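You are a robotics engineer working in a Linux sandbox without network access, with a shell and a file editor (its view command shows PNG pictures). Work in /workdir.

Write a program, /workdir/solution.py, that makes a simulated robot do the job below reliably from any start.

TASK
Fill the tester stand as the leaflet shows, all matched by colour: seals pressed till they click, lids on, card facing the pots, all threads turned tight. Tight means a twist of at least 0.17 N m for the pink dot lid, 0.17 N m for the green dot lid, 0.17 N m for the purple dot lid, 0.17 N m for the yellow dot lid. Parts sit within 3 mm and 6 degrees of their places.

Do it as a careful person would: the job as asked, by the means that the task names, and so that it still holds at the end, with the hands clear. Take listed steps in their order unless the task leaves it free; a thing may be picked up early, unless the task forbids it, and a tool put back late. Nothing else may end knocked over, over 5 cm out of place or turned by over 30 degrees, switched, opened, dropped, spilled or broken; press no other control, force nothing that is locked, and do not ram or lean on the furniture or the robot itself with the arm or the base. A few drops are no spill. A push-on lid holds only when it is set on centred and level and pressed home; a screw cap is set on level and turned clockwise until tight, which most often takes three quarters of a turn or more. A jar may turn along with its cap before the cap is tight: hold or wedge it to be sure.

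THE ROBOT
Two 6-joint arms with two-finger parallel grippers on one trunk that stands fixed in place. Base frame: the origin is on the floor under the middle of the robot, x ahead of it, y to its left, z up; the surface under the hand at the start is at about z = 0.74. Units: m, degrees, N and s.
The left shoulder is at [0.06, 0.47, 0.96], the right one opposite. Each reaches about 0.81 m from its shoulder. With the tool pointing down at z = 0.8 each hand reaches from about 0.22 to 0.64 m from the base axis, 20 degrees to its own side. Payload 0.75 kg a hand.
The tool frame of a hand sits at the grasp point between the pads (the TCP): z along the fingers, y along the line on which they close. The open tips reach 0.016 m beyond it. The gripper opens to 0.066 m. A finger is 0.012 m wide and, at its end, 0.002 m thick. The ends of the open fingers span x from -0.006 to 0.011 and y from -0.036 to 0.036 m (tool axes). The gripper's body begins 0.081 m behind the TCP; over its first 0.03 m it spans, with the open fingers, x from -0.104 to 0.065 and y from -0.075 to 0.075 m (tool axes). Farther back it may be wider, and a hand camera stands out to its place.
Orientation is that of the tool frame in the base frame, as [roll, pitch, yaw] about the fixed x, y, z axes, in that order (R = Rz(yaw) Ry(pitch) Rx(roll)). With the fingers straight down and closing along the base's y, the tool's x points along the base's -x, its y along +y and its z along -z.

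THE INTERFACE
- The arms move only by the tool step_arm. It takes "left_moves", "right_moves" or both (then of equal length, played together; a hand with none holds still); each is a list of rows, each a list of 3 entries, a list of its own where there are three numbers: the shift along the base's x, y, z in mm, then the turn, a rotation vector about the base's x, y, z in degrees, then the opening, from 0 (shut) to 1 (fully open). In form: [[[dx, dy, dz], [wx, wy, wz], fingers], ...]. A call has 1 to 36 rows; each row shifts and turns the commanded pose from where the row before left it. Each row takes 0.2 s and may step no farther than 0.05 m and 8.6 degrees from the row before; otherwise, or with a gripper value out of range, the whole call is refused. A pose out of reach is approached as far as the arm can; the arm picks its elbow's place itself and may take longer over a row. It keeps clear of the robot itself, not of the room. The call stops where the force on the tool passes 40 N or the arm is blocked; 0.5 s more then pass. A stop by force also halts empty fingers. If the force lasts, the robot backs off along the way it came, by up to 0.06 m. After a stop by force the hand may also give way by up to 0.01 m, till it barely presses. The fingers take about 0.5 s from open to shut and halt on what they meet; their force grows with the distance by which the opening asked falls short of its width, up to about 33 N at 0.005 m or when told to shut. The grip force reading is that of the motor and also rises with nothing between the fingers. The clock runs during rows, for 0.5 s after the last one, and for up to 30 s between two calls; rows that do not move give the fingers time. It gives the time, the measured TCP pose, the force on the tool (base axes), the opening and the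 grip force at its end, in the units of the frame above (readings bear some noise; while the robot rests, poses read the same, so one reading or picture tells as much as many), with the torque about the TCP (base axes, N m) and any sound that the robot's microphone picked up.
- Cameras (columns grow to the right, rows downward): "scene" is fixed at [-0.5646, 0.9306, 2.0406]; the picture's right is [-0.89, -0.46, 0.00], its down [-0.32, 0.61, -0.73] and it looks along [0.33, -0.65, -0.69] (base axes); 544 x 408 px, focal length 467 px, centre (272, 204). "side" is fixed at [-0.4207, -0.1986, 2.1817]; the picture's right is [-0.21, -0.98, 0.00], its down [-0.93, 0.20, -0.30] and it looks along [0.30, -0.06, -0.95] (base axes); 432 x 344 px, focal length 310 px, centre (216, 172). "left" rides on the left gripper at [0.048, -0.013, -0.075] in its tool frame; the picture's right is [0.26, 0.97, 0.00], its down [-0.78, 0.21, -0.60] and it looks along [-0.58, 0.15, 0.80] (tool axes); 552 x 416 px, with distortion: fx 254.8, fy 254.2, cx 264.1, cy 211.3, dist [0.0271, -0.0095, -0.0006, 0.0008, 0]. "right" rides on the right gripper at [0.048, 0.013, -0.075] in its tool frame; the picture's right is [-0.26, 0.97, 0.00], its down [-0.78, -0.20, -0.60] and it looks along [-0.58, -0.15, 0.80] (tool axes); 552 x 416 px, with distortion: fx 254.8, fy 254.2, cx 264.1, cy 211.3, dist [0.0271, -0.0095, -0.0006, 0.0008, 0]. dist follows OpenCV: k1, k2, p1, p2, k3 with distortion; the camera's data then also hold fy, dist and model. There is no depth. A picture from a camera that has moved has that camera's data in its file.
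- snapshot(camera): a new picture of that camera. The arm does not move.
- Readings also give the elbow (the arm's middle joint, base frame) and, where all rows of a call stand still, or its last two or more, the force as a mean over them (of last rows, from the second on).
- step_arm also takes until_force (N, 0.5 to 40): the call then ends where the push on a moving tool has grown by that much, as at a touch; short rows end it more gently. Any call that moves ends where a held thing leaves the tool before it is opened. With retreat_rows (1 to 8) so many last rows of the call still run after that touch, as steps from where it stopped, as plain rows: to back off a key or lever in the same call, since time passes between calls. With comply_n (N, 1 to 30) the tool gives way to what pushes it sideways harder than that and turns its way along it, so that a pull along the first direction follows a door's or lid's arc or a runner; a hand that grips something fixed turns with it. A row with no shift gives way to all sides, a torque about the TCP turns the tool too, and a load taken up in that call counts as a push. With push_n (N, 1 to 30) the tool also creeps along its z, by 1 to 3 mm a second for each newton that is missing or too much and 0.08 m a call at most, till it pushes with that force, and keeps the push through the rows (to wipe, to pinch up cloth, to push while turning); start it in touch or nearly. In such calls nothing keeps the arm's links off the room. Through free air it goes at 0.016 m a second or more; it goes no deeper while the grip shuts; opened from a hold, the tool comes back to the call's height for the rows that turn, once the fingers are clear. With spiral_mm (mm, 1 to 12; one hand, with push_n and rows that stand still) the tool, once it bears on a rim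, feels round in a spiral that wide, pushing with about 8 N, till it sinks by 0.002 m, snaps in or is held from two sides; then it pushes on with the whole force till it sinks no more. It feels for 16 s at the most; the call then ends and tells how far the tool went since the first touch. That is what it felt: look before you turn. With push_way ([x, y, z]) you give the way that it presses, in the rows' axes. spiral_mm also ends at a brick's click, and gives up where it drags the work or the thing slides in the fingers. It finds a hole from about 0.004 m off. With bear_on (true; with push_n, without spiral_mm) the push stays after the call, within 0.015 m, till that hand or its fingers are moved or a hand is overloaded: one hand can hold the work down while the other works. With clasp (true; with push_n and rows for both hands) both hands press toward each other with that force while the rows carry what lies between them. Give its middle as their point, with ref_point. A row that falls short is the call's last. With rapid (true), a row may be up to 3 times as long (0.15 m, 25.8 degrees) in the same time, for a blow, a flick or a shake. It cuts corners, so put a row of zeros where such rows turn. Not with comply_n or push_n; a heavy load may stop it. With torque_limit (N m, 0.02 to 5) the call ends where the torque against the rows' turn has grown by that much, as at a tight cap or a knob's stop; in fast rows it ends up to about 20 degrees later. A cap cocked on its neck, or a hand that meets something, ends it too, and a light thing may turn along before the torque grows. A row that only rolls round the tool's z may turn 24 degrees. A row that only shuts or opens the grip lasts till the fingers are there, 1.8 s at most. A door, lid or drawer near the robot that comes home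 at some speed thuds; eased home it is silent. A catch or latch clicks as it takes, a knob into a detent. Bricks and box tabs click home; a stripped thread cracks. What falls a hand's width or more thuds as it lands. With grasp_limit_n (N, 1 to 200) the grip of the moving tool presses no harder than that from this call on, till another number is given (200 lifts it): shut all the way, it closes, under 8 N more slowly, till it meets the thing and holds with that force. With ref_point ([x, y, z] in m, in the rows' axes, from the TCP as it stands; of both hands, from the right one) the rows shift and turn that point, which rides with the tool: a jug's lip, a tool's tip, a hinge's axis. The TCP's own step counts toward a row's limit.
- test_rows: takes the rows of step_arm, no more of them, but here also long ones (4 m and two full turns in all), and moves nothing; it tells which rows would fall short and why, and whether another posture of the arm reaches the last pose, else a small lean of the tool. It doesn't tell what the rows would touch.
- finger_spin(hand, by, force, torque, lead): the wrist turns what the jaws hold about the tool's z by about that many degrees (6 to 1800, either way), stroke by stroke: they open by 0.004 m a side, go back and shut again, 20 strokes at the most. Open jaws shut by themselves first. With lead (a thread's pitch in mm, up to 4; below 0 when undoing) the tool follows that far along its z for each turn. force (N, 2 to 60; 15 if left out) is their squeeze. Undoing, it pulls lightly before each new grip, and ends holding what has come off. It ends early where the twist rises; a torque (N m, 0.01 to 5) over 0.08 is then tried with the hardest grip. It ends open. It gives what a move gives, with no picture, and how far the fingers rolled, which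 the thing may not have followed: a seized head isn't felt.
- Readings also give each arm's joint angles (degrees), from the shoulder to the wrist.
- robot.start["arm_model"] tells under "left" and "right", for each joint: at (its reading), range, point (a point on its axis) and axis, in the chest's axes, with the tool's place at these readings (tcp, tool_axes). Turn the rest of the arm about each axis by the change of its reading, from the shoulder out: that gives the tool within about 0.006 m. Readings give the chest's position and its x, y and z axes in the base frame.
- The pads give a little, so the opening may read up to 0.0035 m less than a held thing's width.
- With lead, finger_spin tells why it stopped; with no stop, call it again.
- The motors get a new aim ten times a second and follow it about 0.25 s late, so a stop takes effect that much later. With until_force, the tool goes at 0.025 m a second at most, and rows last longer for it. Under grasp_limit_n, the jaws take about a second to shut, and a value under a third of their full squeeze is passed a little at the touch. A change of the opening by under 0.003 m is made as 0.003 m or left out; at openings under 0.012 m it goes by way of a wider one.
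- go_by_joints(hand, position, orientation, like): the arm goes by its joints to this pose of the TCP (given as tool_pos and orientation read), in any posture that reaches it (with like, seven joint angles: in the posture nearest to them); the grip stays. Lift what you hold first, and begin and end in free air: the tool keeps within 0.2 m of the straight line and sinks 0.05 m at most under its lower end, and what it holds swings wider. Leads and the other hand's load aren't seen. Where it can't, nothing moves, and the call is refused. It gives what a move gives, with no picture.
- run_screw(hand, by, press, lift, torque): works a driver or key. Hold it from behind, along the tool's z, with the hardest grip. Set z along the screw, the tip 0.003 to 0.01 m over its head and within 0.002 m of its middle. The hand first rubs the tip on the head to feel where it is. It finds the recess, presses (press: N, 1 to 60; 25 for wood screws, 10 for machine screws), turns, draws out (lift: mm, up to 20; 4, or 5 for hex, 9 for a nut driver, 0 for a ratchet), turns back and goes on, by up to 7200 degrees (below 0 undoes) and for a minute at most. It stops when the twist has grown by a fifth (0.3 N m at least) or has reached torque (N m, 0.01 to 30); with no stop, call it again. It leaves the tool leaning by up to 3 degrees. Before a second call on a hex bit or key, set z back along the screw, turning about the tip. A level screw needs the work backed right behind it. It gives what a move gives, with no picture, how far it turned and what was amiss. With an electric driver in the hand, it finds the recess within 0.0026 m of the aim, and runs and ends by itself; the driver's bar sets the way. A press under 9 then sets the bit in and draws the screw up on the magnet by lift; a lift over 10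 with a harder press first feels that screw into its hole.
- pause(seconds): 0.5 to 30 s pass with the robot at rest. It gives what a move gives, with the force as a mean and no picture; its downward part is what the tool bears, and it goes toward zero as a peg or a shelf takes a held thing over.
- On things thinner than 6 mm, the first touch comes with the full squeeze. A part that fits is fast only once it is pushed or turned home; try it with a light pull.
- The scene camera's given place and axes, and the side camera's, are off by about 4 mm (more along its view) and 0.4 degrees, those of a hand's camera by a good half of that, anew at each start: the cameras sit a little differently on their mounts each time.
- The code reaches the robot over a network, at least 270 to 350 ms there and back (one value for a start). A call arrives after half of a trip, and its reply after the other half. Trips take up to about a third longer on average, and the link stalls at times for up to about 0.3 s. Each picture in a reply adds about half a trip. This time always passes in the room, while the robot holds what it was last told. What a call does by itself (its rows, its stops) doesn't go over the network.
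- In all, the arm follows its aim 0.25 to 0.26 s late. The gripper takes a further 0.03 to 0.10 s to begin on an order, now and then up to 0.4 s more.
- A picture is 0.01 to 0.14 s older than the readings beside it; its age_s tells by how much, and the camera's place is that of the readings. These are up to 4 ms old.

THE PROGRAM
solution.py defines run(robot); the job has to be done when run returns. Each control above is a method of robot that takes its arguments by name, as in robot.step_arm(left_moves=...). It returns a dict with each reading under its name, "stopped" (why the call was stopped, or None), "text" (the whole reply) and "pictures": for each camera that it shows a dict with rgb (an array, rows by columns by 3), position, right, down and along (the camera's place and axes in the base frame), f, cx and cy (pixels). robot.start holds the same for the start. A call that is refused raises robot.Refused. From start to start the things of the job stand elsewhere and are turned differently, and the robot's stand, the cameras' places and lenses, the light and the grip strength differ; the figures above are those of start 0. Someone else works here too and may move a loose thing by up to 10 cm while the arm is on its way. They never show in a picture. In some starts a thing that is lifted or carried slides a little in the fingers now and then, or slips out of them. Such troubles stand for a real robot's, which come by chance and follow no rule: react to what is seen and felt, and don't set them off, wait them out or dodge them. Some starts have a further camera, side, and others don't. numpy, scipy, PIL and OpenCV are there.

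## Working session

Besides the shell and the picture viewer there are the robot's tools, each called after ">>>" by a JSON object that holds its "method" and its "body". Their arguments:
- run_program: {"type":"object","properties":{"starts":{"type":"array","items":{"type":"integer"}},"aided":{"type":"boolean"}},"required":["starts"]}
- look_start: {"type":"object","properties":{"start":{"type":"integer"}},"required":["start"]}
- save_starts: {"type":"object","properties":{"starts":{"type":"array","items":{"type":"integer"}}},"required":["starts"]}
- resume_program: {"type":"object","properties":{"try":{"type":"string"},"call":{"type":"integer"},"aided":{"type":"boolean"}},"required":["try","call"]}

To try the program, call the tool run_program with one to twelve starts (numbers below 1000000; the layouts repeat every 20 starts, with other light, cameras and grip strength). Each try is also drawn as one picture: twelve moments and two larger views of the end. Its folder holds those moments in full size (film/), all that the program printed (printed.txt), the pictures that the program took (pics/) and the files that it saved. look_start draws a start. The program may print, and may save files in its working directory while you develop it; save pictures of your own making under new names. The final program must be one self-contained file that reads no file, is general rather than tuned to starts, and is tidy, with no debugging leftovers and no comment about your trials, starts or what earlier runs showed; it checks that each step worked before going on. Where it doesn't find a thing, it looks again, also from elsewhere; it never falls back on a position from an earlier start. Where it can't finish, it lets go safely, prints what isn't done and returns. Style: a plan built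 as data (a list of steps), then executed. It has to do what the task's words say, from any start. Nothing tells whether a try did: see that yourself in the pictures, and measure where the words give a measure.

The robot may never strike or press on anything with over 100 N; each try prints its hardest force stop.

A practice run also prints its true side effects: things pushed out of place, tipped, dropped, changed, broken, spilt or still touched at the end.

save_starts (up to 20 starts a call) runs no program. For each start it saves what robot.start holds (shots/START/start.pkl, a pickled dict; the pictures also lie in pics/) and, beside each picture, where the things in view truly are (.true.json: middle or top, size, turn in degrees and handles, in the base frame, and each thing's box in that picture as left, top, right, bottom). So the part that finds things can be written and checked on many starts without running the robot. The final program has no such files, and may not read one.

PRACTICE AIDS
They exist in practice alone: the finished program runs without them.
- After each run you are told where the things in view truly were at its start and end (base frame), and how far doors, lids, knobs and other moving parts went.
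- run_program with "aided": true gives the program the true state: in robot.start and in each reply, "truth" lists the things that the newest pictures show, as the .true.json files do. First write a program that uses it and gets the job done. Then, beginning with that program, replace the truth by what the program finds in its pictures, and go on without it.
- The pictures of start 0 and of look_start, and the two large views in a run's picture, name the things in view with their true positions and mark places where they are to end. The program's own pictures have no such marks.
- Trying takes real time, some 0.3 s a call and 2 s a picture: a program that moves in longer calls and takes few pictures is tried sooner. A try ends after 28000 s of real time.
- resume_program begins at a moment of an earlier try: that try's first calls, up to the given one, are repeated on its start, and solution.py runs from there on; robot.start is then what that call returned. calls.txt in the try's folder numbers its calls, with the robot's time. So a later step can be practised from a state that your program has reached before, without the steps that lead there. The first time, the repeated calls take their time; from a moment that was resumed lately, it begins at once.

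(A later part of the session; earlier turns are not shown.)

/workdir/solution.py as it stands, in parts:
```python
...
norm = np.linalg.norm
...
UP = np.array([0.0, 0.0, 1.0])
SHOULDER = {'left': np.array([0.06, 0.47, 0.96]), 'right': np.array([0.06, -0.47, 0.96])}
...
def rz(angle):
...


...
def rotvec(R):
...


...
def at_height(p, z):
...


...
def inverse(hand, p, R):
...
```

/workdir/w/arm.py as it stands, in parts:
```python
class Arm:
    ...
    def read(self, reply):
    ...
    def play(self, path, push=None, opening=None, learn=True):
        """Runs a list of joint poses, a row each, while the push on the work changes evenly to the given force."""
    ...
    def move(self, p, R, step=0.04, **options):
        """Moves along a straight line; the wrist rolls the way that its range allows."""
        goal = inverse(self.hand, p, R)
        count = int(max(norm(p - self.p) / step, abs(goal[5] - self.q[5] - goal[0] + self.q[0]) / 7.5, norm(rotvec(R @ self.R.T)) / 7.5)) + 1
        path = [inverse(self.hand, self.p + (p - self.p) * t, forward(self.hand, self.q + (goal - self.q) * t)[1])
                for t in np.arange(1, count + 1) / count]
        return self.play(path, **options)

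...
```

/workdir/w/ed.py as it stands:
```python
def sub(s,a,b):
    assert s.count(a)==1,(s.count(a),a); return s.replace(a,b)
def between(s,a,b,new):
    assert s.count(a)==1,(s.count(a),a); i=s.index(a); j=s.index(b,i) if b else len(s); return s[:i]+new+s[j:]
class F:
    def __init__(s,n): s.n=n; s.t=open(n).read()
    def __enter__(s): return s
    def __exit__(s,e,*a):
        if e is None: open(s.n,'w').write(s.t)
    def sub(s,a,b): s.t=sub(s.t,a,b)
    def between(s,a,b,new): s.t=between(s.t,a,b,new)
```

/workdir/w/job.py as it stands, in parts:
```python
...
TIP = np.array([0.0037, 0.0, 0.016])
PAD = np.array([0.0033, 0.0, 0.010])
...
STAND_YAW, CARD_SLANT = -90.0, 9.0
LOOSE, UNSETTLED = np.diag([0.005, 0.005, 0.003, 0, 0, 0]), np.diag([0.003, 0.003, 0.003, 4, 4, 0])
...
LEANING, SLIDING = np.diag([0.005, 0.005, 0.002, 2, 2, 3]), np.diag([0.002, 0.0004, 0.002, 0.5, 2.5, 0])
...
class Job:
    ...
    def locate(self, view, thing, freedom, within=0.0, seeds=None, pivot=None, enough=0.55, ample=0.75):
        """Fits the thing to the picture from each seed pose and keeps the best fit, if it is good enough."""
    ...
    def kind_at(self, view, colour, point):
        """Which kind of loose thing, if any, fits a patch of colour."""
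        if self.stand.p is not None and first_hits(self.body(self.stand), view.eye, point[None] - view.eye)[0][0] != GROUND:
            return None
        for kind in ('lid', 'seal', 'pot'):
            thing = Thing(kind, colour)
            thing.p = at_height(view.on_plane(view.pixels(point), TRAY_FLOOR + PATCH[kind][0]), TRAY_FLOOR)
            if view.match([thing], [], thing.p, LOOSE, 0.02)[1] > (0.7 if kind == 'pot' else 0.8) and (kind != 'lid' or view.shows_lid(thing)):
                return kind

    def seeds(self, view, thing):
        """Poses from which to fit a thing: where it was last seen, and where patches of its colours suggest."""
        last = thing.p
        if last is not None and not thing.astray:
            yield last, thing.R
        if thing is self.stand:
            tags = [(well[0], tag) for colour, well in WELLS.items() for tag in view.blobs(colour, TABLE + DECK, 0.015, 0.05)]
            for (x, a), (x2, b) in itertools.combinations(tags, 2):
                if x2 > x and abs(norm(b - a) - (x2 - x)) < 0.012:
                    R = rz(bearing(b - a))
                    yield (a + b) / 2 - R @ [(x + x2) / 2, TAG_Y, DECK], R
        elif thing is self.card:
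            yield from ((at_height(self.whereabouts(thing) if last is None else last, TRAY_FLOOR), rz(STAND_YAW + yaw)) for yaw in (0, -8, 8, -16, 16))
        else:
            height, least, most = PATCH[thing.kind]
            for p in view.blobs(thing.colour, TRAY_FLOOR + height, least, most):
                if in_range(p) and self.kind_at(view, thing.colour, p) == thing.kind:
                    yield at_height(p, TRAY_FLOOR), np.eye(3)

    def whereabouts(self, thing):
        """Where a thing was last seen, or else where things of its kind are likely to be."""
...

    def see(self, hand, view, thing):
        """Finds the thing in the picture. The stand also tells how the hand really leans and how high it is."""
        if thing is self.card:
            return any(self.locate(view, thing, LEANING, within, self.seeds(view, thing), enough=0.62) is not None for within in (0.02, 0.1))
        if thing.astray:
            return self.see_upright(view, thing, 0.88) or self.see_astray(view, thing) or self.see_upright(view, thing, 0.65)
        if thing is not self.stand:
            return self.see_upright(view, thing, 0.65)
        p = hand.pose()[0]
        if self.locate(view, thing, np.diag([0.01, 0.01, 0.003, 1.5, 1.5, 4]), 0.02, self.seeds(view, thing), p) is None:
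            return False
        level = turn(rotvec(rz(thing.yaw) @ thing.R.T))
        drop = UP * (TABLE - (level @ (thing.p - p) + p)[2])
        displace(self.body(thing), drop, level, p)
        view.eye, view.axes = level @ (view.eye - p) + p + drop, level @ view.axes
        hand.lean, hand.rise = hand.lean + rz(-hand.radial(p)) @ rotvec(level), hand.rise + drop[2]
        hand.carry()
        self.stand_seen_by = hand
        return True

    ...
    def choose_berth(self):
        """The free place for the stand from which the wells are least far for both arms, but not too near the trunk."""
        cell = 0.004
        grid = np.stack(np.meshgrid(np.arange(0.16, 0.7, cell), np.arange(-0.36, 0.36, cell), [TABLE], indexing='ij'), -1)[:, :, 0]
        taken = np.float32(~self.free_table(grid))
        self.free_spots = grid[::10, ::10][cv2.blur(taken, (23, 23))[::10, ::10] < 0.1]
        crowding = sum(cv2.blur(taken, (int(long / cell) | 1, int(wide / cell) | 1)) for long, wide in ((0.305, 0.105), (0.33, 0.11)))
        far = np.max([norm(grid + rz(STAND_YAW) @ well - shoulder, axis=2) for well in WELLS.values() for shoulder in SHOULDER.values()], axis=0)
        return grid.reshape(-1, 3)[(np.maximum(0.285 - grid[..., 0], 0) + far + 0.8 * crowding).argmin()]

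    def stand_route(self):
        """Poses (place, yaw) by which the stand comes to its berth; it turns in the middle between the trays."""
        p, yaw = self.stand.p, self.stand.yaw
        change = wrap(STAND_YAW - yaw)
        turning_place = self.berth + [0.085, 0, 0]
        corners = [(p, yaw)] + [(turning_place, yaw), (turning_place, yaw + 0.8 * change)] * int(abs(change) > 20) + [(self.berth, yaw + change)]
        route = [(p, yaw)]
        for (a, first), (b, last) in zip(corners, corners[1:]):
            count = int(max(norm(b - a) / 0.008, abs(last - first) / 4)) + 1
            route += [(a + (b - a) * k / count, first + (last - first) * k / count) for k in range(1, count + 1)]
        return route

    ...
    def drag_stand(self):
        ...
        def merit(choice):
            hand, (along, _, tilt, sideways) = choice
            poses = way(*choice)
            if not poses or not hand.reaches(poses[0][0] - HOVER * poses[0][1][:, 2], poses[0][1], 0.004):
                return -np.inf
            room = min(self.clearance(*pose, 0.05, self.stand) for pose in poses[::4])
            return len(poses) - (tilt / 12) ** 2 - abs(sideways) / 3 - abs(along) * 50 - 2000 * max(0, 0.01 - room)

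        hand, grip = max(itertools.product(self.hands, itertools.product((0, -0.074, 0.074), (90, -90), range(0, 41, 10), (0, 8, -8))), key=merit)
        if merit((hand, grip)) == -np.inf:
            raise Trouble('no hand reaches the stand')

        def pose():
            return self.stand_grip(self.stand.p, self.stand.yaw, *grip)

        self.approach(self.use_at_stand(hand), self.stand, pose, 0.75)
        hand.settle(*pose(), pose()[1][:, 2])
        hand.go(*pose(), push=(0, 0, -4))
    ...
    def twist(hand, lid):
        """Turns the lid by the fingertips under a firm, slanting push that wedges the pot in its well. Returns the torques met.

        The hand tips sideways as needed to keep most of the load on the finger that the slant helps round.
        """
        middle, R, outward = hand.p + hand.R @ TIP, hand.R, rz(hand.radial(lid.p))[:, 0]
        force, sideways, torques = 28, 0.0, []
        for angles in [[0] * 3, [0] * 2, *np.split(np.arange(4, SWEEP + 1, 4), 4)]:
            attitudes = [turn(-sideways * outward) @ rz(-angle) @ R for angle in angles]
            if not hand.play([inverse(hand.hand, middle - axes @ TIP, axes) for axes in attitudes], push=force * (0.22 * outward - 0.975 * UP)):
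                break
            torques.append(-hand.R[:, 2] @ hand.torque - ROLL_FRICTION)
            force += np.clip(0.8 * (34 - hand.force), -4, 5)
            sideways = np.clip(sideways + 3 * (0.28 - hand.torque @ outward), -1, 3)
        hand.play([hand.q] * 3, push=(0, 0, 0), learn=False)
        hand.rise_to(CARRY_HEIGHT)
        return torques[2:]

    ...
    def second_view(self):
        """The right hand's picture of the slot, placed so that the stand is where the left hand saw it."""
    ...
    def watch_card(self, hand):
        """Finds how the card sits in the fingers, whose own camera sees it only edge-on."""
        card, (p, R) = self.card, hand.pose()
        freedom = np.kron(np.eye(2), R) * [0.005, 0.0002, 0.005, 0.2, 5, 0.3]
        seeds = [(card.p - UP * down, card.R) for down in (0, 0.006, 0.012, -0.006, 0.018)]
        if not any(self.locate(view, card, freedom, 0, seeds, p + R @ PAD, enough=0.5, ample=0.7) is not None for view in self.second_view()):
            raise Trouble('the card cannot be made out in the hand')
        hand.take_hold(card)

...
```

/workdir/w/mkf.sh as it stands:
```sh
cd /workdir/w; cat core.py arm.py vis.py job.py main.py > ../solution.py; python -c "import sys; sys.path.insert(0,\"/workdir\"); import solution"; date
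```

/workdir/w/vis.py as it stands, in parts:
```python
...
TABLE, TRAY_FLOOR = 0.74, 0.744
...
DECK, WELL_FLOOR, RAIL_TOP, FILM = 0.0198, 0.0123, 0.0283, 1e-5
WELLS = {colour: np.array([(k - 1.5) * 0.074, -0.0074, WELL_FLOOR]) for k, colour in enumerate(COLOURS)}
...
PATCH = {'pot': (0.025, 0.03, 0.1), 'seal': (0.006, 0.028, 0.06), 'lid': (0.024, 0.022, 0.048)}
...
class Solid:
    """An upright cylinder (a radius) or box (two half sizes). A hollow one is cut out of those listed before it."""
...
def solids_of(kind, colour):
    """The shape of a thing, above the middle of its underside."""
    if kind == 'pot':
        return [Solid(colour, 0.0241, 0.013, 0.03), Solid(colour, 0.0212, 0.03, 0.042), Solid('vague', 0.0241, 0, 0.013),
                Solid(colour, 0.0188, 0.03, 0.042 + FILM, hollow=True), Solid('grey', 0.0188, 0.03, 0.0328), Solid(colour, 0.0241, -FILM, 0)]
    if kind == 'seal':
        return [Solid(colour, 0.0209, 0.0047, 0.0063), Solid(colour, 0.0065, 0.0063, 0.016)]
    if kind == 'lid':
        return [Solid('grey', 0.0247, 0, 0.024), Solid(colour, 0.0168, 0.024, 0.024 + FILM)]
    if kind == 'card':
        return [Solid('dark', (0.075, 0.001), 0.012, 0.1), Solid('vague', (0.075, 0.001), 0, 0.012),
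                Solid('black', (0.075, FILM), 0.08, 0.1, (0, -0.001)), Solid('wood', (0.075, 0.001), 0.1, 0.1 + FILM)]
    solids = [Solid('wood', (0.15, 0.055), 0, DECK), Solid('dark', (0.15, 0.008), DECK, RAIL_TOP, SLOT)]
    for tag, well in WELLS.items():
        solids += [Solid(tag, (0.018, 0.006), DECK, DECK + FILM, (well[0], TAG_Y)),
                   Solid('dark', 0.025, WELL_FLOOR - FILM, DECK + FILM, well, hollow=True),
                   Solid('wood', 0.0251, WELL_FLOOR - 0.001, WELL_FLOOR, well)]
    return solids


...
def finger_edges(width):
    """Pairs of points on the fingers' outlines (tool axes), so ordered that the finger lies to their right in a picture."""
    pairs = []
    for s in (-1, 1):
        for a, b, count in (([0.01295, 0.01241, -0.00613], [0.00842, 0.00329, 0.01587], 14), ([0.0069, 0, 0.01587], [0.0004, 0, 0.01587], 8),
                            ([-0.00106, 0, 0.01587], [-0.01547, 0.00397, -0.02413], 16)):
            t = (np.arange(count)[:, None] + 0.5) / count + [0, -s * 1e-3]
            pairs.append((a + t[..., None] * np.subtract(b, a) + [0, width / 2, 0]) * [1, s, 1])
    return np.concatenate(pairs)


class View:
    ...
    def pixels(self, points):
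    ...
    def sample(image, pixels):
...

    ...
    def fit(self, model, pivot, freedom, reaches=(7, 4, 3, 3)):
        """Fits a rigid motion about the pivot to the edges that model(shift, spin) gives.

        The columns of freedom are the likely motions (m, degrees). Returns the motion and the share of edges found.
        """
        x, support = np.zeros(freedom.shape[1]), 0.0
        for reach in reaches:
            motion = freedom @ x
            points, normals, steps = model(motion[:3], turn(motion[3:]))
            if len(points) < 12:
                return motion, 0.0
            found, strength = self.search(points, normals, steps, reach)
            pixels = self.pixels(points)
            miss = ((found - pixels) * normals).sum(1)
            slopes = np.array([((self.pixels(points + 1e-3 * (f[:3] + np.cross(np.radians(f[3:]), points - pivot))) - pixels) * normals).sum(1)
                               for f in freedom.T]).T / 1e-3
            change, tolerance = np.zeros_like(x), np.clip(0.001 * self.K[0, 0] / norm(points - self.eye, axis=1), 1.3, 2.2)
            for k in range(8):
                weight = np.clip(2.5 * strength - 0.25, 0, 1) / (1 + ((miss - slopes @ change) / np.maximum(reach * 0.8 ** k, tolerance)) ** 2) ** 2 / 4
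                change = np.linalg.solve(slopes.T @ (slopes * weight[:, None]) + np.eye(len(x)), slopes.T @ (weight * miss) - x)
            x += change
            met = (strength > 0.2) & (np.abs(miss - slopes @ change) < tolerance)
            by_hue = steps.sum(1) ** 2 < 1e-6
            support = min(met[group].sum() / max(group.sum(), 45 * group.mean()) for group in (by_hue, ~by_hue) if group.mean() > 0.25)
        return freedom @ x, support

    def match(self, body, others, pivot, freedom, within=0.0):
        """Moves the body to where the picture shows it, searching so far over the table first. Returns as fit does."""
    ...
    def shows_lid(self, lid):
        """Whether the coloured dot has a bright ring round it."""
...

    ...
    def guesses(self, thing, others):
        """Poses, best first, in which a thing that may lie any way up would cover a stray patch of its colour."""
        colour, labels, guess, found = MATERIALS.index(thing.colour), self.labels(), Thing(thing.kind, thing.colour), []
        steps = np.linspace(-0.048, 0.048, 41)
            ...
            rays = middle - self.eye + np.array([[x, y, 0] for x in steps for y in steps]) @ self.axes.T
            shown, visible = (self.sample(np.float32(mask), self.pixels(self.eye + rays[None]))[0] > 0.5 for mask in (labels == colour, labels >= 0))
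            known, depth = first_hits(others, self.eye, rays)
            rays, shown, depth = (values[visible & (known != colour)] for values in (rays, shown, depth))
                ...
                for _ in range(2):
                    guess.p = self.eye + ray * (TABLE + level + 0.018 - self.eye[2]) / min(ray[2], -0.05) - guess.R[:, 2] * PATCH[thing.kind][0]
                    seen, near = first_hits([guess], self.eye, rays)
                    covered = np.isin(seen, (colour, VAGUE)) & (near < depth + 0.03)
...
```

```bash
cd /workdir/w && cp job.py job_v8.py && cp vis.py vis_v8.py && cp arm.py arm_v8.py && cat > _e.py <<'EOF'
from ed import *
with F('arm.py') as f:
    f.sub("""        count = int(max(norm(p - self.p) / step, abs(goal[5] - self.q[5] - goal[0] + self.q[0]) / 7.5, norm(rotvec(R @ self.R.T)) / 7.5)) + 1
""", """        turned = max(abs(goal[5] - self.q[5] - goal[0] + self.q[0]), norm(rotvec(R @ self.R.T)))
        count = int(max(norm(p - self.p) / step, turned / 7.5)) + 1
""")
with F('vis.py') as f:
    f.sub("""Solid('grey', 0.0188, 0.03, 0.0328), Solid(colour, 0.0241, -FILM, 0)]""",
          """Solid('grey', 0.0188, 0.03, 0.0328),
                Solid(colour, 0.0241, -FILM, 0)]""")
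    f.sub("""[0.00842, 0.00329, 0.01587], 14), ([0.0069""", """[0.00842, 0.00329, 0.01587], 14),
                            ([0.0069""")
    f.sub("""            slopes = np.array([((self.pixels(points + 1e-3 * (f[:3] + np.cross(np.radians(f[3:]), points - pivot))) - pixels) * normals).sum(1)
                               for f in freedom.T]).T / 1e-3
""", """            flows = [f[:3] + np.cross(np.radians(f[3:]), points - pivot) for f in freedom.T]
            slopes = np.array([((self.pixels(points + 1e-3 * flow) - pixels) * normals).sum(1) for flow in flows]).T / 1e-3
""")
    f.sub("""                weight = np.clip(2.5 * strength - 0.25, 0, 1) / (1 + ((miss - slopes @ change) / np.maximum(reach * 0.8 ** k, tolerance)) ** 2) ** 2 / 4
""", """                residual = (miss - slopes @ change) / np.maximum(reach * 0.8 ** k, tolerance)
                weight = np.clip(2.5 * strength - 0.25, 0, 1) / (1 + residual ** 2) ** 2 / 4
""")
    f.sub("""            shown, visible = (self.sample(np.float32(mask), self.pixels(self.eye + rays[None]))[0] > 0.5 for mask in (labels == colour, labels >= 0))
""", """            pixels = self.pixels(self.eye + rays[None])
            shown, visible = (self.sample(np.float32(mask), pixels)[0] > 0.5 for mask in (labels == colour, labels >= 0))
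""")
    f.sub("""                    guess.p = self.eye + ray * (TABLE + level + 0.018 - self.eye[2]) / min(ray[2], -0.05) - guess.R[:, 2] * PATCH[thing.kind][0]
""", """                    centre = self.eye + ray * (TABLE + level + 0.018 - self.eye[2]) / min(ray[2], -0.05)
                    guess.p = centre - guess.R[:, 2] * PATCH[thing.kind][0]
""")
with F('job.py') as f:
    f.sub("""            if view.match([thing], [], thing.p, LOOSE, 0.02)[1] > (0.7 if kind == 'pot' else 0.8) and (kind != 'lid' or view.shows_lid(thing)):
""", """            _, support = view.match([thing], [], thing.p, LOOSE, 0.02)
            if support > (0.7 if kind == 'pot' else 0.8) and (kind != 'lid' or view.shows_lid(thing)):
""")
    f.sub("""            yield from ((at_height(self.whereabouts(thing) if last is None else last, TRAY_FLOOR), rz(STAND_YAW + yaw)) for yaw in (0, -8, 8, -16, 16))
""", """            p = at_height(self.whereabouts(thing) if last is None else last, TRAY_FLOOR)
            yield from ((p, rz(STAND_YAW + yaw)) for yaw in (0, -8, 8, -16, 16))
""")
    f.sub("""            return any(self.locate(view, thing, LEANING, within, self.seeds(view, thing), enough=0.62) is not None for within in (0.02, 0.1))
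""", """            return any(self.locate(view, thing, LEANING, within, self.seeds(view, thing), enough=0.62) is not None
                       for within in (0.02, 0.1))
""")
    f.sub("""        far = np.max([norm(grid + rz(STAND_YAW) @ well - shoulder, axis=2) for well in WELLS.values() for shoulder in SHOULDER.values()], axis=0)
""", """        far = np.max([norm(grid + rz(STAND_YAW) @ well - shoulder, axis=2)
                      for well in WELLS.values() for shoulder in SHOULDER.values()], axis=0)
""")
    f.sub("""        corners = [(p, yaw)] + [(turning_place, yaw), (turning_place, yaw + 0.8 * change)] * int(abs(change) > 20) + [(self.berth, yaw + change)]
""", """        turning = [(turning_place, yaw), (turning_place, yaw + 0.8 * change)] if abs(change) > 20 else []
        corners = [(p, yaw), *turning, (self.berth, yaw + change)]
""")
    f.sub("""        hand, grip = max(itertools.product(self.hands, itertools.product((0, -0.074, 0.074), (90, -90), range(0, 41, 10), (0, 8, -8))), key=merit)
""", """        grips = itertools.product((0, -0.074, 0.074), (90, -90), range(0, 41, 10), (0, 8, -8))
        hand, grip = max(itertools.product(self.hands, grips), key=merit)
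""")
    f.sub("""            if not hand.play([inverse(hand.hand, middle - axes @ TIP, axes) for axes in attitudes], push=force * (0.22 * outward - 0.975 * UP)):
""", """            path = [inverse(hand.hand, middle - axes @ TIP, axes) for axes in attitudes]
            if not hand.play(path, push=force * (0.22 * outward - 0.975 * UP)):
""")
    f.sub("""        if not any(self.locate(view, card, freedom, 0, seeds, p + R @ PAD, enough=0.5, ample=0.7) is not None for view in self.second_view()):
""", """        if not any(self.locate(view, card, freedom, 0, seeds, p + R @ PAD, enough=0.5, ample=0.7) is not None
                   for view in self.second_view()):
""")
EOF
python _e.py && sh mkf.sh && awk 'length>140{print FNR": "length}' ../solution.py; python - <<'EOF'
import re,ast
src=open('/workdir/solution.py').read()
t=ast.parse(src)
names=set()
for n in ast.walk(t):
    if isinstance(n,(ast.FunctionDef,ast.ClassDef)): names.add(n.name)
for n in t.body:
    if isinstance(n,ast.Assign):
        for x in ast.walk(n):
            if isinstance(x,ast.Name) and isinstance(x.ctx,ast.Store): names.add(x.id)
for n in ast.walk(t):
    if isinstance(n,ast.Attribute) and isinstance(n.ctx,ast.Store): names.add(n.attr)
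for n in sorted(names):
    if len(re.findall(r'\b'+n+r'\b',src))<2: print('once',n)
# undefined names
import builtins,symtable
def walk(st,g):
    for s in st.get_symbols():
        if s.is_global() and s.is_referenced() and s.get_name() not in g and not hasattr(builtins,s.get_name()): print('undef',st.get_name(),s.get_name())
    for c in st.get_children(): walk(c,g)
st=symtable.symtable(src,'s','exec')
g={s.get_name() for s in st.get_symbols() if s.is_assigned() or s.is_imported() or s.is_namespace()}
walk(st,g)
EOF
diff <(cat arm_v8.py vis_v8.py job_v8.py) <(cat arm.py vis.py job.py) | grep -c '^[<>]'
```

```text
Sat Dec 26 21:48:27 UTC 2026
46
```

>>> {"method": "run_program", "body": {"starts": [300,301,302,303,304,305,306,307,308,309,310,311]}}

```text
start 300: the program ran to its end; ended at 1192 s after 733 calls; force stops 1, the hardest at 40 N; side effects: none; picture: runs/041_start300/film.png
truly, at the start (base frame, m): tester stand middle [0.49, 0.049, 0.754], turned -119.0 degrees; pink pot middle [0.438, 0.367, 0.765], turned -90.0 degrees; green pot middle [0.354, 0.367, 0.765], turned -90.0 degrees; purple pot middle [0.461, 0.28, 0.765], turned -78.0 degrees; yellow pot middle [0.354, 0.283, 0.765], turned -90.0 degrees; header card middle [0.511, 0.325, 0.794], turned -90.0 degrees; pink seal middle [0.535, -0.212, 0.752], turned 87.0 degrees; pink dot lid middle [0.393, -0.289, 0.756], turned 87.0 degrees; green seal middle [0.329, -0.201, 0.752], turned 87.0 degrees; green dot lid middle [0.531, -0.295, 0.756], turned 87.0 degrees; purple seal middle [0.466, -0.208, 0.752], turned 87.0 degrees; purple dot lid middle [0.324, -0.285, 0.756], turned 87.0 degrees; yellow seal middle [0.398, -0.205, 0.752], turned 87.0 degrees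; yellow dot lid middle [0.462, -0.292, 0.756], turned 87.0 degrees; lid tray middle [0.43, -0.248, 0.745], turned -93.0 degrees; pot tray middle [0.422, 0.325, 0.75], turned -90.0 degrees
truly, at the end (base frame, m): tester stand middle [0.292, 0.029, 0.754], turned -88.0 degrees; pink pot middle [0.281, 0.139, 0.773], turned 8.0 degrees; green pot middle [0.284, 0.065, 0.773], turned -29.0 degrees; purple pot middle [0.286, -0.008, 0.773], turned -25.0 degrees; yellow pot middle [0.289, -0.081, 0.773], turned -29.0 degrees; header card middle [0.339, 0.032, 0.802], turned -88.0 degrees; pink seal middle [0.281, 0.139, 0.796], turned -156.0 degrees; pink dot lid middle [0.281, 0.139, 0.796], turned 48.0 degrees; green seal middle [0.284, 0.065, 0.796], turned 81.0 degrees; green dot lid middle [0.284, 0.065, 0.796], turned -69.0 degrees; purple seal middle [0.286, -0.008, 0.796], turned 102.0 degrees; purple dot lid middle [0.286, -0.008, 0.796], turned -88.0 degrees; yellow seal middle [0.289, -0.081, 0.796], turned 89.0 degrees; yellow dot lid middle [0.289, -0.081, 0.796], turned -70.0 degrees; pot tray middle [0.421, 0.325, 0.75], turned -90.0 degrees; lid tray middle [0.43, -0.248, 0.745], turned -93.0 degrees
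truly, parts that move: microwave door turns from 0 (shut) to 100 (open) degrees: 0 at the start, 0 to 0 on the way, 0 at the end
The stand is filled.

start 301: the program ran to its end; ended at 1319 s after 797 calls; force stops 7, the hardest at 46 N; side effects: none; picture: runs/041_start301/film.png
truly, at the start (base frame, m): tester stand middle [0.526, 0.052, 0.754], turned 74.0 degrees; pink pot middle [0.438, 0.367, 0.765], turned -90.0 degrees; green pot middle [0.354, 0.367, 0.765], turned -90.0 degrees; purple pot middle [0.438, 0.283, 0.765], turned -90.0 degrees; yellow pot middle [0.354, 0.283, 0.765], turned -90.0 degrees; header card middle [0.511, 0.325, 0.794], turned -90.0 degrees; pink seal middle [0.538, -0.196, 0.752], turned 95.0 degrees; pink dot lid middle [0.407, -0.29, 0.756], turned 95.0 degrees; green seal middle [0.332, -0.212, 0.752], turned 95.0 degrees; green dot lid middle [0.545, -0.279, 0.756], turned 95.0 degrees; purple seal middle [0.469, -0.201, 0.752], turned 95.0 degrees; purple dot lid middle [0.339, -0.296, 0.756], turned 95.0 degrees; yellow seal middle [0.401, -0.207, 0.752], turned 95.0 degrees; yellow dot lid middle [0.476, -0.285, 0.756], turned 95.0 degrees; lid tray middle [0.438, -0.246, 0.745], turned -85.0 degrees; pot tray middle [0.422, 0.325, 0.75], turned -90.0 degrees
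truly, at the end (base frame, m): tester stand middle [0.287, 0.0, 0.754], turned -85.0 degrees; pink pot middle [0.271, 0.11, 0.773], turned 49.0 degrees; green pot middle [0.277, 0.036, 0.773], turned 63.0 degrees; purple pot middle [0.282, -0.037, 0.773], turned 82.0 degrees; yellow pot middle [0.287, -0.111, 0.773], turned -19.0 degrees; header card middle [0.333, 0.005, 0.802], turned -85.0 degrees; pink seal middle [0.271, 0.11, 0.796], turned -119.0 degrees; pink dot lid middle [0.271, 0.11, 0.796], turned 33.0 degrees; green dot lid middle [0.277, 0.036, 0.796], turned 30.0 degrees; purple seal middle [0.282, -0.037, 0.796], turned -146.0 degrees; purple dot lid middle [0.282, -0.037, 0.796], turned 36.0 degrees; yellow seal middle [0.287, -0.111, 0.796], turned 171.0 degrees; yellow dot lid middle [0.287, -0.111, 0.796], turned 12.0 degrees; pot tray middle [0.422, 0.325, 0.75], turned -90.0 degrees; lid tray middle [0.438, -0.246, 0.745], turned -85.0 degrees; microwave door middle [0.006, -0.686, 1.04], turned to 0.0 degrees (shut 0.0, open 100.0)
truly, parts that move: microwave door turns from 0 (shut) to 100 (open) degrees: 0 at the start, 0 to 0 on the way, 0 at the end
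Trouble with "set the green pot in its well": the green pot is not where it was.
The stand is filled.

start 302: the program ran to its end; ended at 1237 s after 762 calls; force stops 0; side effects: none; picture: runs/041_start302/film.png
truly, at the start (base frame, m): tester stand middle [0.453, -0.019, 0.754], turned -17.0 degrees; pink pot middle [0.44, 0.351, 0.765], turned -87.0 degrees; green pot middle [0.356, 0.346, 0.765], turned -87.0 degrees; purple pot middle [0.445, 0.267, 0.765], turned -87.0 degrees; yellow pot middle [0.361, 0.262, 0.765], turned -87.0 degrees; header card middle [0.515, 0.313, 0.794], turned -87.0 degrees; pink seal middle [0.535, -0.188, 0.752], turned 90.0 degrees; pink dot lid middle [0.397, -0.272, 0.756], turned 90.0 degrees; green seal middle [0.328, -0.188, 0.752], turned 90.0 degrees; green dot lid middle [0.535, -0.272, 0.756], turned 90.0 degrees; purple seal middle [0.466, -0.188, 0.752], turned 90.0 degrees; purple dot lid middle [0.328, -0.272, 0.756], turned 90.0 degrees; yellow seal middle [0.397, -0.188, 0.752], turned 90.0 degrees; yellow dot lid middle [0.466, -0.272, 0.756], turned 90.0 degrees; lid tray middle [0.432, -0.23, 0.745], turned -90.0 degrees; pot tray middle [0.426, 0.308, 0.75], turned -87.0 degrees
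truly, at the end (base frame, m): tester stand middle [0.295, 0.037, 0.754], turned -89.0 degrees; pink pot middle [0.286, 0.148, 0.773], turned -18.0 degrees; green pot middle [0.287, 0.074, 0.773], turned -16.0 degrees; purple pot middle [0.287, 0.0, 0.773], turned -12.0 degrees; yellow pot middle [0.289, -0.073, 0.773], turned -43.0 degrees; header card middle [0.341, 0.039, 0.802], turned -89.0 degrees; pink seal middle [0.286, 0.148, 0.796], turned 176.0 degrees; pink dot lid middle [0.286, 0.148, 0.796], turned 35.0 degrees; green seal middle [0.287, 0.074, 0.796], turned 91.0 degrees; green dot lid middle [0.287, 0.074, 0.796], turned -11.0 degrees; purple seal middle [0.287, 0.0, 0.796], turned 105.0 degrees; purple dot lid middle [0.287, 0.0, 0.796], turned -82.0 degrees; yellow seal middle [0.289, -0.073, 0.796], turned 84.0 degrees; yellow dot lid middle [0.289, -0.073, 0.796], turned -84.0 degrees; pot tray middle [0.427, 0.308, 0.75], turned -87.0 degrees; lid tray middle [0.432, -0.23, 0.745], turned -90.0 degrees
truly, parts that move: microwave door turns from 0 (shut) to 100 (open) degrees: 0 at the start, 0 to 0 on the way, 0 at the end
Trouble with "set the green pot in its well": the green pot is not where it was.
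The stand is filled.

start 303: the program ran to its end; ended at 1396 s after 811 calls; force stops 2, the hardest at 40 N; side effects: none; picture: runs/041_start303/film.png
truly, at the start (base frame, m): tester stand middle [0.5, 0.052, 0.754], turned -99.0 degrees; pink pot middle [0.438, 0.367, 0.765], turned -90.0 degrees; green pot middle [0.354, 0.367, 0.765], turned -90.0 degrees; purple pot middle [0.438, 0.283, 0.765], turned -90.0 degrees; yellow pot middle [0.354, 0.283, 0.765], turned -90.0 degrees; header card middle [0.511, 0.325, 0.794], turned -90.0 degrees; pink seal middle [0.539, -0.198, 0.752], turned 87.0 degrees; pink dot lid middle [0.396, -0.275, 0.756], turned 87.0 degrees; green seal middle [0.332, -0.187, 0.752], turned 87.0 degrees; green dot lid middle [0.534, -0.282, 0.756], turned 87.0 degrees; purple seal middle [0.47, -0.194, 0.752], turned 87.0 degrees; purple dot lid middle [0.328, -0.271, 0.756], turned 87.0 degrees; yellow seal middle [0.393, -0.165, 0.753], turned 69.0 degrees; yellow dot lid middle [0.465, -0.278, 0.756], turned 87.0 degrees; lid tray middle [0.433, -0.235, 0.745], turned -93.0 degrees; pot tray middle [0.422, 0.325, 0.75], turned -90.0 degrees
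truly, at the end (base frame, m): tester stand middle [0.292, 0.023, 0.754], turned -89.0 degrees; pink pot middle [0.282, 0.133, 0.773], turned 34.0 degrees; green pot middle [0.283, 0.059, 0.773], turned 18.0 degrees; purple pot middle [0.284, -0.013, 0.773], turned -6.0 degrees; yellow pot middle [0.286, -0.087, 0.773], turned -35.0 degrees; header card middle [0.337, 0.025, 0.802], turned -89.0 degrees; pink seal middle [0.282, 0.133, 0.796], turned -160.0 degrees; pink dot lid middle [0.282, 0.133, 0.796], turned 87.0 degrees; green seal middle [0.283, 0.059, 0.796], turned 125.0 degrees; green dot lid middle [0.283, 0.059, 0.796], turned -24.0 degrees; purple dot lid middle [0.284, -0.013, 0.796], turned -79.0 degrees; yellow seal middle [0.286, -0.087, 0.796], turned 83.0 degrees; yellow dot lid middle [0.286, -0.087, 0.796], turned -61.0 degrees; pot tray middle [0.415, 0.325, 0.75], turned -90.0 degrees; lid tray middle [0.433, -0.235, 0.745], turned -93.0 degrees; microwave door middle [0.006, -0.686, 1.04], turned to 0.0 degrees (shut 0.0, open 100.0)
truly, parts that move: microwave door turns from 0 (shut) to 100 (open) degrees: 0 at the start, 0 to 0 on the way, 0 at the end
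The stand is filled.

start 304: the program ran to its end; ended at 1284 s after 749 calls; force stops 6, the hardest at 43 N; side effects: none; picture: runs/041_start304/film.png
truly, at the start (base frame, m): tester stand middle [0.47, -0.002, 0.754], turned -64.0 degrees; pink pot middle [0.402, 0.304, 0.765], turned 64.0 degrees; green pot middle [0.304, 0.317, 0.765], turned -90.0 degrees; purple pot middle [0.388, 0.233, 0.765], turned -90.0 degrees; yellow pot middle [0.296, 0.225, 0.765], turned -122.0 degrees; header card middle [0.461, 0.275, 0.794], turned -90.0 degrees; pink seal middle [0.486, -0.238, 0.752], turned 90.0 degrees; pink dot lid middle [0.348, -0.322, 0.756], turned 90.0 degrees; green seal middle [0.279, -0.238, 0.752], turned 90.0 degrees; green dot lid middle [0.486, -0.322, 0.756], turned 90.0 degrees; purple seal middle [0.417, -0.238, 0.752], turned 90.0 degrees; purple dot lid middle [0.279, -0.322, 0.756], turned 90.0 degrees; yellow seal middle [0.348, -0.238, 0.752], turned 90.0 degrees; yellow dot lid middle [0.417, -0.322, 0.756], turned 90.0 degrees; lid tray middle [0.382, -0.28, 0.745], turned -90.0 degrees; pot tray middle [0.372, 0.275, 0.75], turned -90.0 degrees
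truly, at the end (base frame, m): tester stand middle [0.294, -0.01, 0.754], turned -93.0 degrees; pink pot middle [0.292, 0.101, 0.773], turned 171.0 degrees; green pot middle [0.289, 0.027, 0.773], turned 10.0 degrees; purple pot middle [0.284, -0.046, 0.773], turned -11.0 degrees; yellow pot middle [0.281, -0.12, 0.773], turned -52.0 degrees; header card middle [0.34, -0.011, 0.802], turned -93.0 degrees; pink seal middle [0.292, 0.101, 0.796], turned -153.0 degrees; pink dot lid middle [0.292, 0.101, 0.796], turned -14.0 degrees; green seal middle [0.289, 0.027, 0.796], turned 111.0 degrees; green dot lid middle [0.289, 0.027, 0.796], turned -50.0 degrees; purple seal middle [0.284, -0.046, 0.796], turned 113.0 degrees; purple dot lid middle [0.284, -0.046, 0.796], turned -71.0 degrees; yellow seal middle [0.281, -0.12, 0.796], turned 81.0 degrees; yellow dot lid middle [0.281, -0.12, 0.796], turned -74.0 degrees; lid tray middle [0.382, -0.28, 0.745], turned -90.0 degrees; pot tray middle [0.37, 0.276, 0.75], turned -90.0 degrees
Trouble with "set the green lid on its pot": the green lid is not where it was.
The stand is filled.

start 305: the program ran to its end; ended at 1224 s after 723 calls; force stops 1, the hardest at 40 N; side effects: none; picture: runs/041_start305/film.png
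truly, at the start (base frame, m): tester stand middle [0.505, 0.085, 0.754], turned -159.0 degrees; pink pot middle [0.486, 0.349, 0.765], turned -90.0 degrees; green pot middle [0.402, 0.348, 0.765], turned -90.0 degrees; purple pot middle [0.486, 0.265, 0.765], turned -90.0 degrees; yellow pot middle [0.402, 0.264, 0.765], turned -90.0 degrees; header card middle [0.559, 0.307, 0.794], turned -90.0 degrees; pink seal middle [0.582, -0.178, 0.752], turned 91.0 degrees; pink dot lid middle [0.445, -0.264, 0.756], turned 91.0 degrees; green seal middle [0.375, -0.181, 0.752], turned 91.0 degrees; green dot lid middle [0.583, -0.262, 0.756], turned 91.0 degrees; purple seal middle [0.513, -0.179, 0.752], turned 91.0 degrees; purple dot lid middle [0.376, -0.265, 0.756], turned 91.0 degrees; yellow seal middle [0.444, -0.18, 0.752], turned 91.0 degrees; yellow dot lid middle [0.514, -0.263, 0.756], turned 91.0 degrees; lid tray middle [0.479, -0.221, 0.745], turned -89.0 degrees; pot tray middle [0.47, 0.307, 0.75], turned -90.0 degrees
truly, at the end (base frame, m): tester stand middle [0.34, 0.023, 0.754], turned -91.0 degrees; pink pot middle [0.335, 0.134, 0.773], turned -7.0 degrees; green pot middle [0.333, 0.059, 0.773], turned -21.0 degrees; purple pot middle [0.331, -0.013, 0.773], turned 17.0 degrees; yellow pot middle [0.329, -0.087, 0.773], turned -55.0 degrees; header card middle [0.387, 0.023, 0.802], turned -91.0 degrees; pink seal middle [0.335, 0.134, 0.796], turned -173.0 degrees; pink dot lid middle [0.335, 0.134, 0.796], turned 25.0 degrees; green seal middle [0.333, 0.059, 0.796], turned 104.0 degrees; green dot lid middle [0.333, 0.059, 0.796], turned -63.0 degrees; purple seal middle [0.331, -0.013, 0.796], turned 136.0 degrees; purple dot lid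 middle [0.331, -0.013, 0.796], turned -48.0 degrees; yellow seal middle [0.329, -0.087, 0.796], turned 92.0 degrees; yellow dot lid middle [0.329, -0.087, 0.796], turned -66.0 degrees; pot tray middle [0.467, 0.306, 0.75], turned -90.0 degrees; microwave door middle [0.056, -0.686, 1.04], turned to 0.0 degrees (shut 0.0, open 100.0)
truly, parts that move: microwave door turns from 0 (shut) to 100 (open) degrees: 0 at the start, 0 to 0 on the way, 0 at the end
The stand is filled.

start 306: the program ran to its end; ended at 1265 s after 758 calls; force stops 0; side effects: none; picture: runs/041_start306/film.png
truly, at the start (base frame, m): tester stand middle [0.446, 0.054, 0.754], turned -180.0 degrees; pink pot middle [0.438, 0.367, 0.765], turned -90.0 degrees; green pot middle [0.354, 0.367, 0.765], turned -90.0 degrees; purple pot middle [0.438, 0.283, 0.765], turned -90.0 degrees; yellow pot middle [0.354, 0.283, 0.765], turned -90.0 degrees; header card middle [0.511, 0.325, 0.794], turned -90.0 degrees; pink seal middle [0.525, -0.161, 0.752], turned 107.0 degrees; pink dot lid middle [0.418, -0.282, 0.756], turned 107.0 degrees; green seal middle [0.327, -0.222, 0.752], turned 107.0 degrees; green dot lid middle [0.55, -0.241, 0.756], turned 107.0 degrees; purple seal middle [0.459, -0.181, 0.752], turned 107.0 degrees; purple dot lid middle [0.352, -0.302, 0.756], turned 107.0 degrees; yellow seal middle [0.393, -0.202, 0.752], turned 107.0 degrees; yellow dot lid middle [0.484, -0.261, 0.756], turned 107.0 degrees; pot tray middle [0.422, 0.325, 0.75], turned -90.0 degrees; lid tray middle [0.438, -0.232, 0.745], turned -73.0 degrees
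truly, at the end (base frame, m): tester stand middle [0.293, -0.009, 0.754], turned -91.0 degrees; pink pot middle [0.289, 0.102, 0.773], turned 0.0 degrees; green pot middle [0.287, 0.028, 0.773], turned 13.0 degrees; purple pot middle [0.284, -0.046, 0.773], turned 88.0 degrees; yellow pot middle [0.283, -0.12, 0.773], turned 39.0 degrees; header card middle [0.342, -0.009, 0.802], turned -91.0 degrees; pink seal middle [0.289, 0.102, 0.796], turned -177.0 degrees; pink dot lid middle [0.289, 0.102, 0.796], turned 22.0 degrees; green seal middle [0.287, 0.028, 0.796], turned 145.0 degrees; green dot lid middle [0.287, 0.028, 0.796], turned -15.0 degrees; purple seal middle [0.284, -0.046, 0.796], turned -140.0 degrees; purple dot lid middle [0.284, -0.046, 0.796], turned 41.0 degrees; yellow dot lid middle [0.283, -0.12, 0.796], turned 7.0 degrees; pot tray middle [0.421, 0.325, 0.75], turned -90.0 degrees; lid tray middle [0.439, -0.234, 0.745], turned -72.0 degrees; microwave door middle [0.006, -0.686, 1.04], turned to 0.0 degrees (shut 0.0, open 100.0)
truly, parts that move: microwave door turns from 0 (shut) to 100 (open) degrees: 0 at the start, 0 to 0 on the way, 0 at the end
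The stand is filled.

start 307: the program ran to its end; ended at 1379 s after 805 calls; force stops 0; side effects: none; picture: runs/041_start307/film.png
truly, at the start (base frame, m): tester stand middle [0.515, -0.027, 0.754], turned 179.0 degrees; pink pot middle [0.487, 0.261, 0.765], turned -90.0 degrees; green pot middle [0.403, 0.261, 0.765], turned -90.0 degrees; purple pot middle [0.488, 0.177, 0.765], turned -90.0 degrees; yellow pot middle [0.404, 0.177, 0.765], turned -90.0 degrees; header card middle [0.561, 0.22, 0.794], turned -90.0 degrees; pink seal middle [0.586, -0.265, 0.752], turned 91.0 degrees; pink dot lid middle [0.45, -0.352, 0.756], turned 91.0 degrees; green seal middle [0.379, -0.27, 0.752], turned 91.0 degrees; green dot lid middle [0.588, -0.349, 0.756], turned 91.0 degrees; purple seal middle [0.517, -0.267, 0.752], turned 91.0 degrees; purple dot lid middle [0.381, -0.354, 0.756], turned 91.0 degrees; yellow seal middle [0.448, -0.268, 0.752], turned 91.0 degrees; yellow dot lid middle [0.521, -0.334, 0.756], turned -96.0 degrees; lid tray middle [0.484, -0.31, 0.745], turned -89.0 degrees; pot tray middle [0.471, 0.219, 0.75], turned -90.0 degrees
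truly, at the end (base frame, m): tester stand middle [0.348, -0.042, 0.754], turned -89.0 degrees; pink pot middle [0.339, 0.068, 0.773], turned -14.0 degrees; green pot middle [0.339, -0.005, 0.773], turned 92.0 degrees; purple pot middle [0.341, -0.079, 0.773], turned -8.0 degrees; yellow pot middle [0.342, -0.153, 0.773], turned -10.0 degrees; header card middle [0.394, -0.041, 0.802], turned -89.0 degrees; pink seal middle [0.339, 0.068, 0.796], turned 176.0 degrees; pink dot lid middle [0.339, 0.068, 0.796], turned -23.0 degrees; green seal middle [0.339, -0.005, 0.796], turned -146.0 degrees; green dot lid middle [0.339, -0.005, 0.796], turned 49.0 degrees; purple seal middle [0.341, -0.079, 0.796], turned 160.0 degrees; purple dot lid middle [0.341, -0.079, 0.796], turned -20.0 degrees; yellow seal middle [0.342, -0.153, 0.796], turned 140.0 degrees; yellow dot lid middle [0.342, -0.153, 0.796], turned 142.0 degrees; lid tray middle [0.484, -0.309, 0.745], turned -89.0 degrees; pot tray middle [0.47, 0.22, 0.75], turned -90.0 degrees
Trouble with "set the green pot in its well": the green pot is not where it was.
Trouble with "lay the pink seal on its pot": the pink seal is not where it was.
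Trouble with "set the green lid on its pot": the green lid is not where it was.
The stand is filled.

start 308: the program ran to its end; ended at 1234 s after 744 calls; force stops 3, the hardest at 44 N; side effects: none; picture: runs/041_start308/film.png
truly, at the start (base frame, m): tester stand middle [0.457, 0.049, 0.754], turned 102.0 degrees; pink pot middle [0.438, 0.367, 0.765], turned -90.0 degrees; green pot middle [0.354, 0.367, 0.765], turned -90.0 degrees; purple pot middle [0.425, 0.278, 0.765], turned 154.0 degrees; yellow pot middle [0.354, 0.283, 0.765], turned -90.0 degrees; header card middle [0.511, 0.325, 0.794], turned -90.0 degrees; pink seal middle [0.535, -0.188, 0.752], turned 90.0 degrees; pink dot lid middle [0.397, -0.272, 0.756], turned 90.0 degrees; green seal middle [0.328, -0.188, 0.752], turned 90.0 degrees; green dot lid middle [0.535, -0.272, 0.756], turned 90.0 degrees; purple seal middle [0.466, -0.188, 0.752], turned 90.0 degrees; purple dot lid middle [0.328, -0.272, 0.756], turned 90.0 degrees; yellow seal middle [0.397, -0.188, 0.752], turned 90.0 degrees; yellow dot lid middle [0.466, -0.272, 0.756], turned 90.0 degrees; lid tray middle [0.432, -0.23, 0.745], turned -90.0 degrees; pot tray middle [0.422, 0.325, 0.75], turned -90.0 degrees
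truly, at the end (base frame, m): tester stand middle [0.296, 0.028, 0.754], turned -88.0 degrees; pink pot middle [0.285, 0.138, 0.773], turned -11.0 degrees; green pot middle [0.288, 0.064, 0.773], turned 39.0 degrees; purple pot middle [0.29, -0.008, 0.773], turned -37.0 degrees; yellow pot middle [0.292, -0.083, 0.773], turned -30.0 degrees; header card middle [0.342, 0.03, 0.802], turned -88.0 degrees; pink seal middle [0.285, 0.138, 0.796], turned 169.0 degrees; pink dot lid middle [0.285, 0.138, 0.796], turned -31.0 degrees; green dot lid middle [0.288, 0.064, 0.796], turned 4.0 degrees; purple seal middle [0.29, -0.008, 0.796], turned -168.0 degrees; purple dot lid middle [0.29, -0.008, 0.796], turned 12.0 degrees; yellow dot lid middle [0.292, -0.083, 0.796], turned -69.0 degrees; pot tray middle [0.418, 0.324, 0.75], turned -90.0 degrees; lid tray middle [0.432, -0.23, 0.745], turned -90.0 degrees; microwave door middle [0.006, -0.686, 1.04], turned to 0.0 degrees (shut 0.0, open 100.0)
truly, parts that move: microwave door turns from 0 (shut) to 100 (open) degrees: 0 at the start, 0 to 0 on the way, 0 at the end
The stand is filled.

start 309: the program ran to its end; ended at 1286 s after 785 calls; force stops 2, the hardest at 40 N; side effects: none; picture: runs/041_start309/film.png
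truly, at the start (base frame, m): tester stand middle [0.54, -0.004, 0.754], turned -89.0 degrees; pink pot middle [0.501, 0.324, 0.765], turned 75.0 degrees; green pot middle [0.404, 0.317, 0.765], turned -90.0 degrees; purple pot middle [0.499, 0.243, 0.765], turned -40.0 degrees; yellow pot middle [0.404, 0.233, 0.765], turned -90.0 degrees; header card middle [0.561, 0.275, 0.794], turned -90.0 degrees; pink seal middle [0.583, -0.24, 0.752], turned 90.0 degrees; pink dot lid middle [0.445, -0.325, 0.756], turned 90.0 degrees; green seal middle [0.376, -0.241, 0.752], turned 90.0 degrees; green dot lid middle [0.583, -0.324, 0.756], turned 90.0 degrees; purple seal middle [0.514, -0.241, 0.752], turned 90.0 degrees; purple dot lid middle [0.376, -0.325, 0.756], turned 90.0 degrees; yellow seal middle [0.443, -0.221, 0.752], turned -149.0 degrees; yellow dot lid middle [0.514, -0.325, 0.756], turned 90.0 degrees; pot tray middle [0.472, 0.275, 0.75], turned -90.0 degrees; lid tray middle [0.479, -0.283, 0.745], turned -90.0 degrees
truly, at the end (base frame, m): tester stand middle [0.344, -0.001, 0.754], turned -89.0 degrees; pink pot middle [0.335, 0.11, 0.773], turned 138.0 degrees; green pot middle [0.337, 0.036, 0.773], turned -43.0 degrees; purple pot middle [0.336, -0.037, 0.773], turned 3.0 degrees; yellow pot middle [0.338, -0.111, 0.773], turned -46.0 degrees; header card middle [0.39, 0.001, 0.802], turned -89.0 degrees; pink seal middle [0.335, 0.11, 0.796], turned 177.0 degrees; pink dot lid middle [0.335, 0.11, 0.796], turned -8.0 degrees; green seal middle [0.337, 0.036, 0.796], turned 74.0 degrees; green dot lid middle [0.337, 0.036, 0.796], turned -82.0 degrees; purple seal middle [0.336, -0.037, 0.796], turned 84.0 degrees; purple dot lid middle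 [0.336, -0.037, 0.796], turned -84.0 degrees; yellow seal middle [0.338, -0.111, 0.796], turned -139.0 degrees; yellow dot lid middle [0.338, -0.111, 0.796], turned -64.0 degrees; lid tray middle [0.48, -0.283, 0.745], turned -90.0 degrees; pot tray middle [0.465, 0.275, 0.75], turned -90.0 degrees
truly, parts that move: microwave door turns from 0 (shut) to 100 (open) degrees: 0 at the start, 0 to 0 on the way, 0 at the end
The stand is filled.

start 310: the program ran to its end; ended at 1302 s after 781 calls; force stops 3, the hardest at 41 N; side effects: none; picture: runs/041_start310/film.png
truly, at the start (base frame, m): tester stand middle [0.427, 0.032, 0.754], turned -169.0 degrees; pink pot middle [0.384, 0.362, 0.765], turned -88.0 degrees; green pot middle [0.3, 0.359, 0.765], turned -88.0 degrees; purple pot middle [0.394, 0.289, 0.765], turned 165.0 degrees; yellow pot middle [0.303, 0.275, 0.765], turned -88.0 degrees; header card middle [0.459, 0.322, 0.794], turned -88.0 degrees; pink seal middle [0.486, -0.188, 0.752], turned 90.0 degrees; pink dot lid middle [0.348, -0.272, 0.756], turned 90.0 degrees; green seal middle [0.279, -0.188, 0.752], turned 90.0 degrees; green dot lid middle [0.486, -0.272, 0.756], turned 90.0 degrees; purple seal middle [0.417, -0.188, 0.752], turned 90.0 degrees; purple dot lid middle [0.279, -0.272, 0.756], turned 90.0 degrees; yellow seal middle [0.348, -0.188, 0.752], turned 90.0 degrees; yellow dot lid middle [0.417, -0.272, 0.756], turned 90.0 degrees; lid tray middle [0.382, -0.23, 0.745], turned -90.0 degrees; pot tray middle [0.369, 0.319, 0.75], turned -88.0 degrees
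truly, at the end (base frame, m): tester stand middle [0.276, 0.012, 0.754], turned -90.0 degrees; pink pot middle [0.269, 0.123, 0.773], turned -31.0 degrees; green pot middle [0.269, 0.049, 0.773], turned -24.0 degrees; purple pot middle [0.268, -0.024, 0.773], turned -50.0 degrees; yellow pot middle [0.268, -0.097, 0.773], turned -32.0 degrees; header card middle [0.322, 0.014, 0.802], turned -90.0 degrees; pink seal middle [0.269, 0.123, 0.796], turned 158.0 degrees; pink dot lid middle [0.269, 0.123, 0.796], turned -44.0 degrees; green seal middle [0.269, 0.049, 0.796], turned 78.0 degrees; green dot lid middle [0.269, 0.049, 0.796], turned -68.0 degrees; purple seal middle [0.268, -0.024, 0.796], turned 172.0 degrees; purple dot lid middle [0.268, -0.024, 0.796], turned -6.0 degrees; yellow seal middle [0.268, -0.097, 0.796], turned 94.0 degrees; yellow dot lid middle [0.268, -0.097, 0.796], turned -85.0 degrees; pot tray middle [0.364, 0.319, 0.75], turned -88.0 degrees; lid tray middle [0.383, -0.234, 0.745], turned -89.0 degrees
truly, parts that move: microwave door turns from 0 (shut) to 100 (open) degrees: 0 at the start, 0 to 0 on the way, 0 at the end
The stand is filled.

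start 311: the program ran to its end; ended at 1211 s after 746 calls; force stops 1, the hardest at 42 N; side effects: none; picture: runs/041_start311/film.png
truly, at the start (base frame, m): tester stand middle [0.422, -0.087, 0.754], turned -172.0 degrees; pink pot middle [0.39, 0.246, 0.765], turned -96.0 degrees; green pot middle [0.307, 0.255, 0.765], turned -96.0 degrees; purple pot middle [0.381, 0.163, 0.765], turned -96.0 degrees; yellow pot middle [0.298, 0.172, 0.765], turned -96.0 degrees; header card middle [0.459, 0.197, 0.794], turned -96.0 degrees; pink seal middle [0.483, -0.3, 0.752], turned 92.0 degrees; pink dot lid middle [0.347, -0.388, 0.756], turned 92.0 degrees; green seal middle [0.276, -0.306, 0.752], turned 92.0 degrees; green dot lid middle [0.485, -0.384, 0.756], turned 92.0 degrees; purple seal middle [0.414, -0.302, 0.752], turned 92.0 degrees; purple dot lid middle [0.278, -0.39, 0.756], turned 92.0 degrees; yellow seal middle [0.345, -0.304, 0.752], turned 92.0 degrees; yellow dot lid middle [0.416, -0.386, 0.756], turned 92.0 degrees; lid tray middle [0.381, -0.345, 0.745], turned -88.0 degrees; pot tray middle [0.37, 0.206, 0.75], turned -96.0 degrees
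truly, at the end (base frame, m): tester stand middle [0.288, -0.047, 0.754], turned -91.0 degrees; pink pot middle [0.282, 0.064, 0.773], turned -12.0 degrees; green pot middle [0.281, -0.009, 0.773], turned 49.0 degrees; purple pot middle [0.28, -0.083, 0.773], turned -11.0 degrees; yellow pot middle [0.28, -0.157, 0.773], turned -121.0 degrees; header card middle [0.334, -0.046, 0.802], turned -91.0 degrees; pink seal middle [0.282, 0.064, 0.796], turned 127.0 degrees; pink dot lid middle [0.282, 0.064, 0.796], turned -52.0 degrees; green seal middle [0.281, -0.009, 0.796], turned 154.0 degrees; green dot lid middle [0.281, -0.009, 0.796], turned 4.0 degrees; purple seal middle [0.28, -0.083, 0.796], turned 115.0 degrees; purple dot lid middle [0.28, -0.083, 0.796], turned -53.0 degrees; yellow seal middle [0.28, -0.157, 0.796], turned 110.0 degrees; yellow dot lid middle [0.28, -0.157, 0.796], turned -47.0 degrees; lid tray middle [0.381, -0.345, 0.745], turned -88.0 degrees; pot tray middle [0.364, 0.208, 0.75], turned -96.0 degrees
The stand is filled.
```

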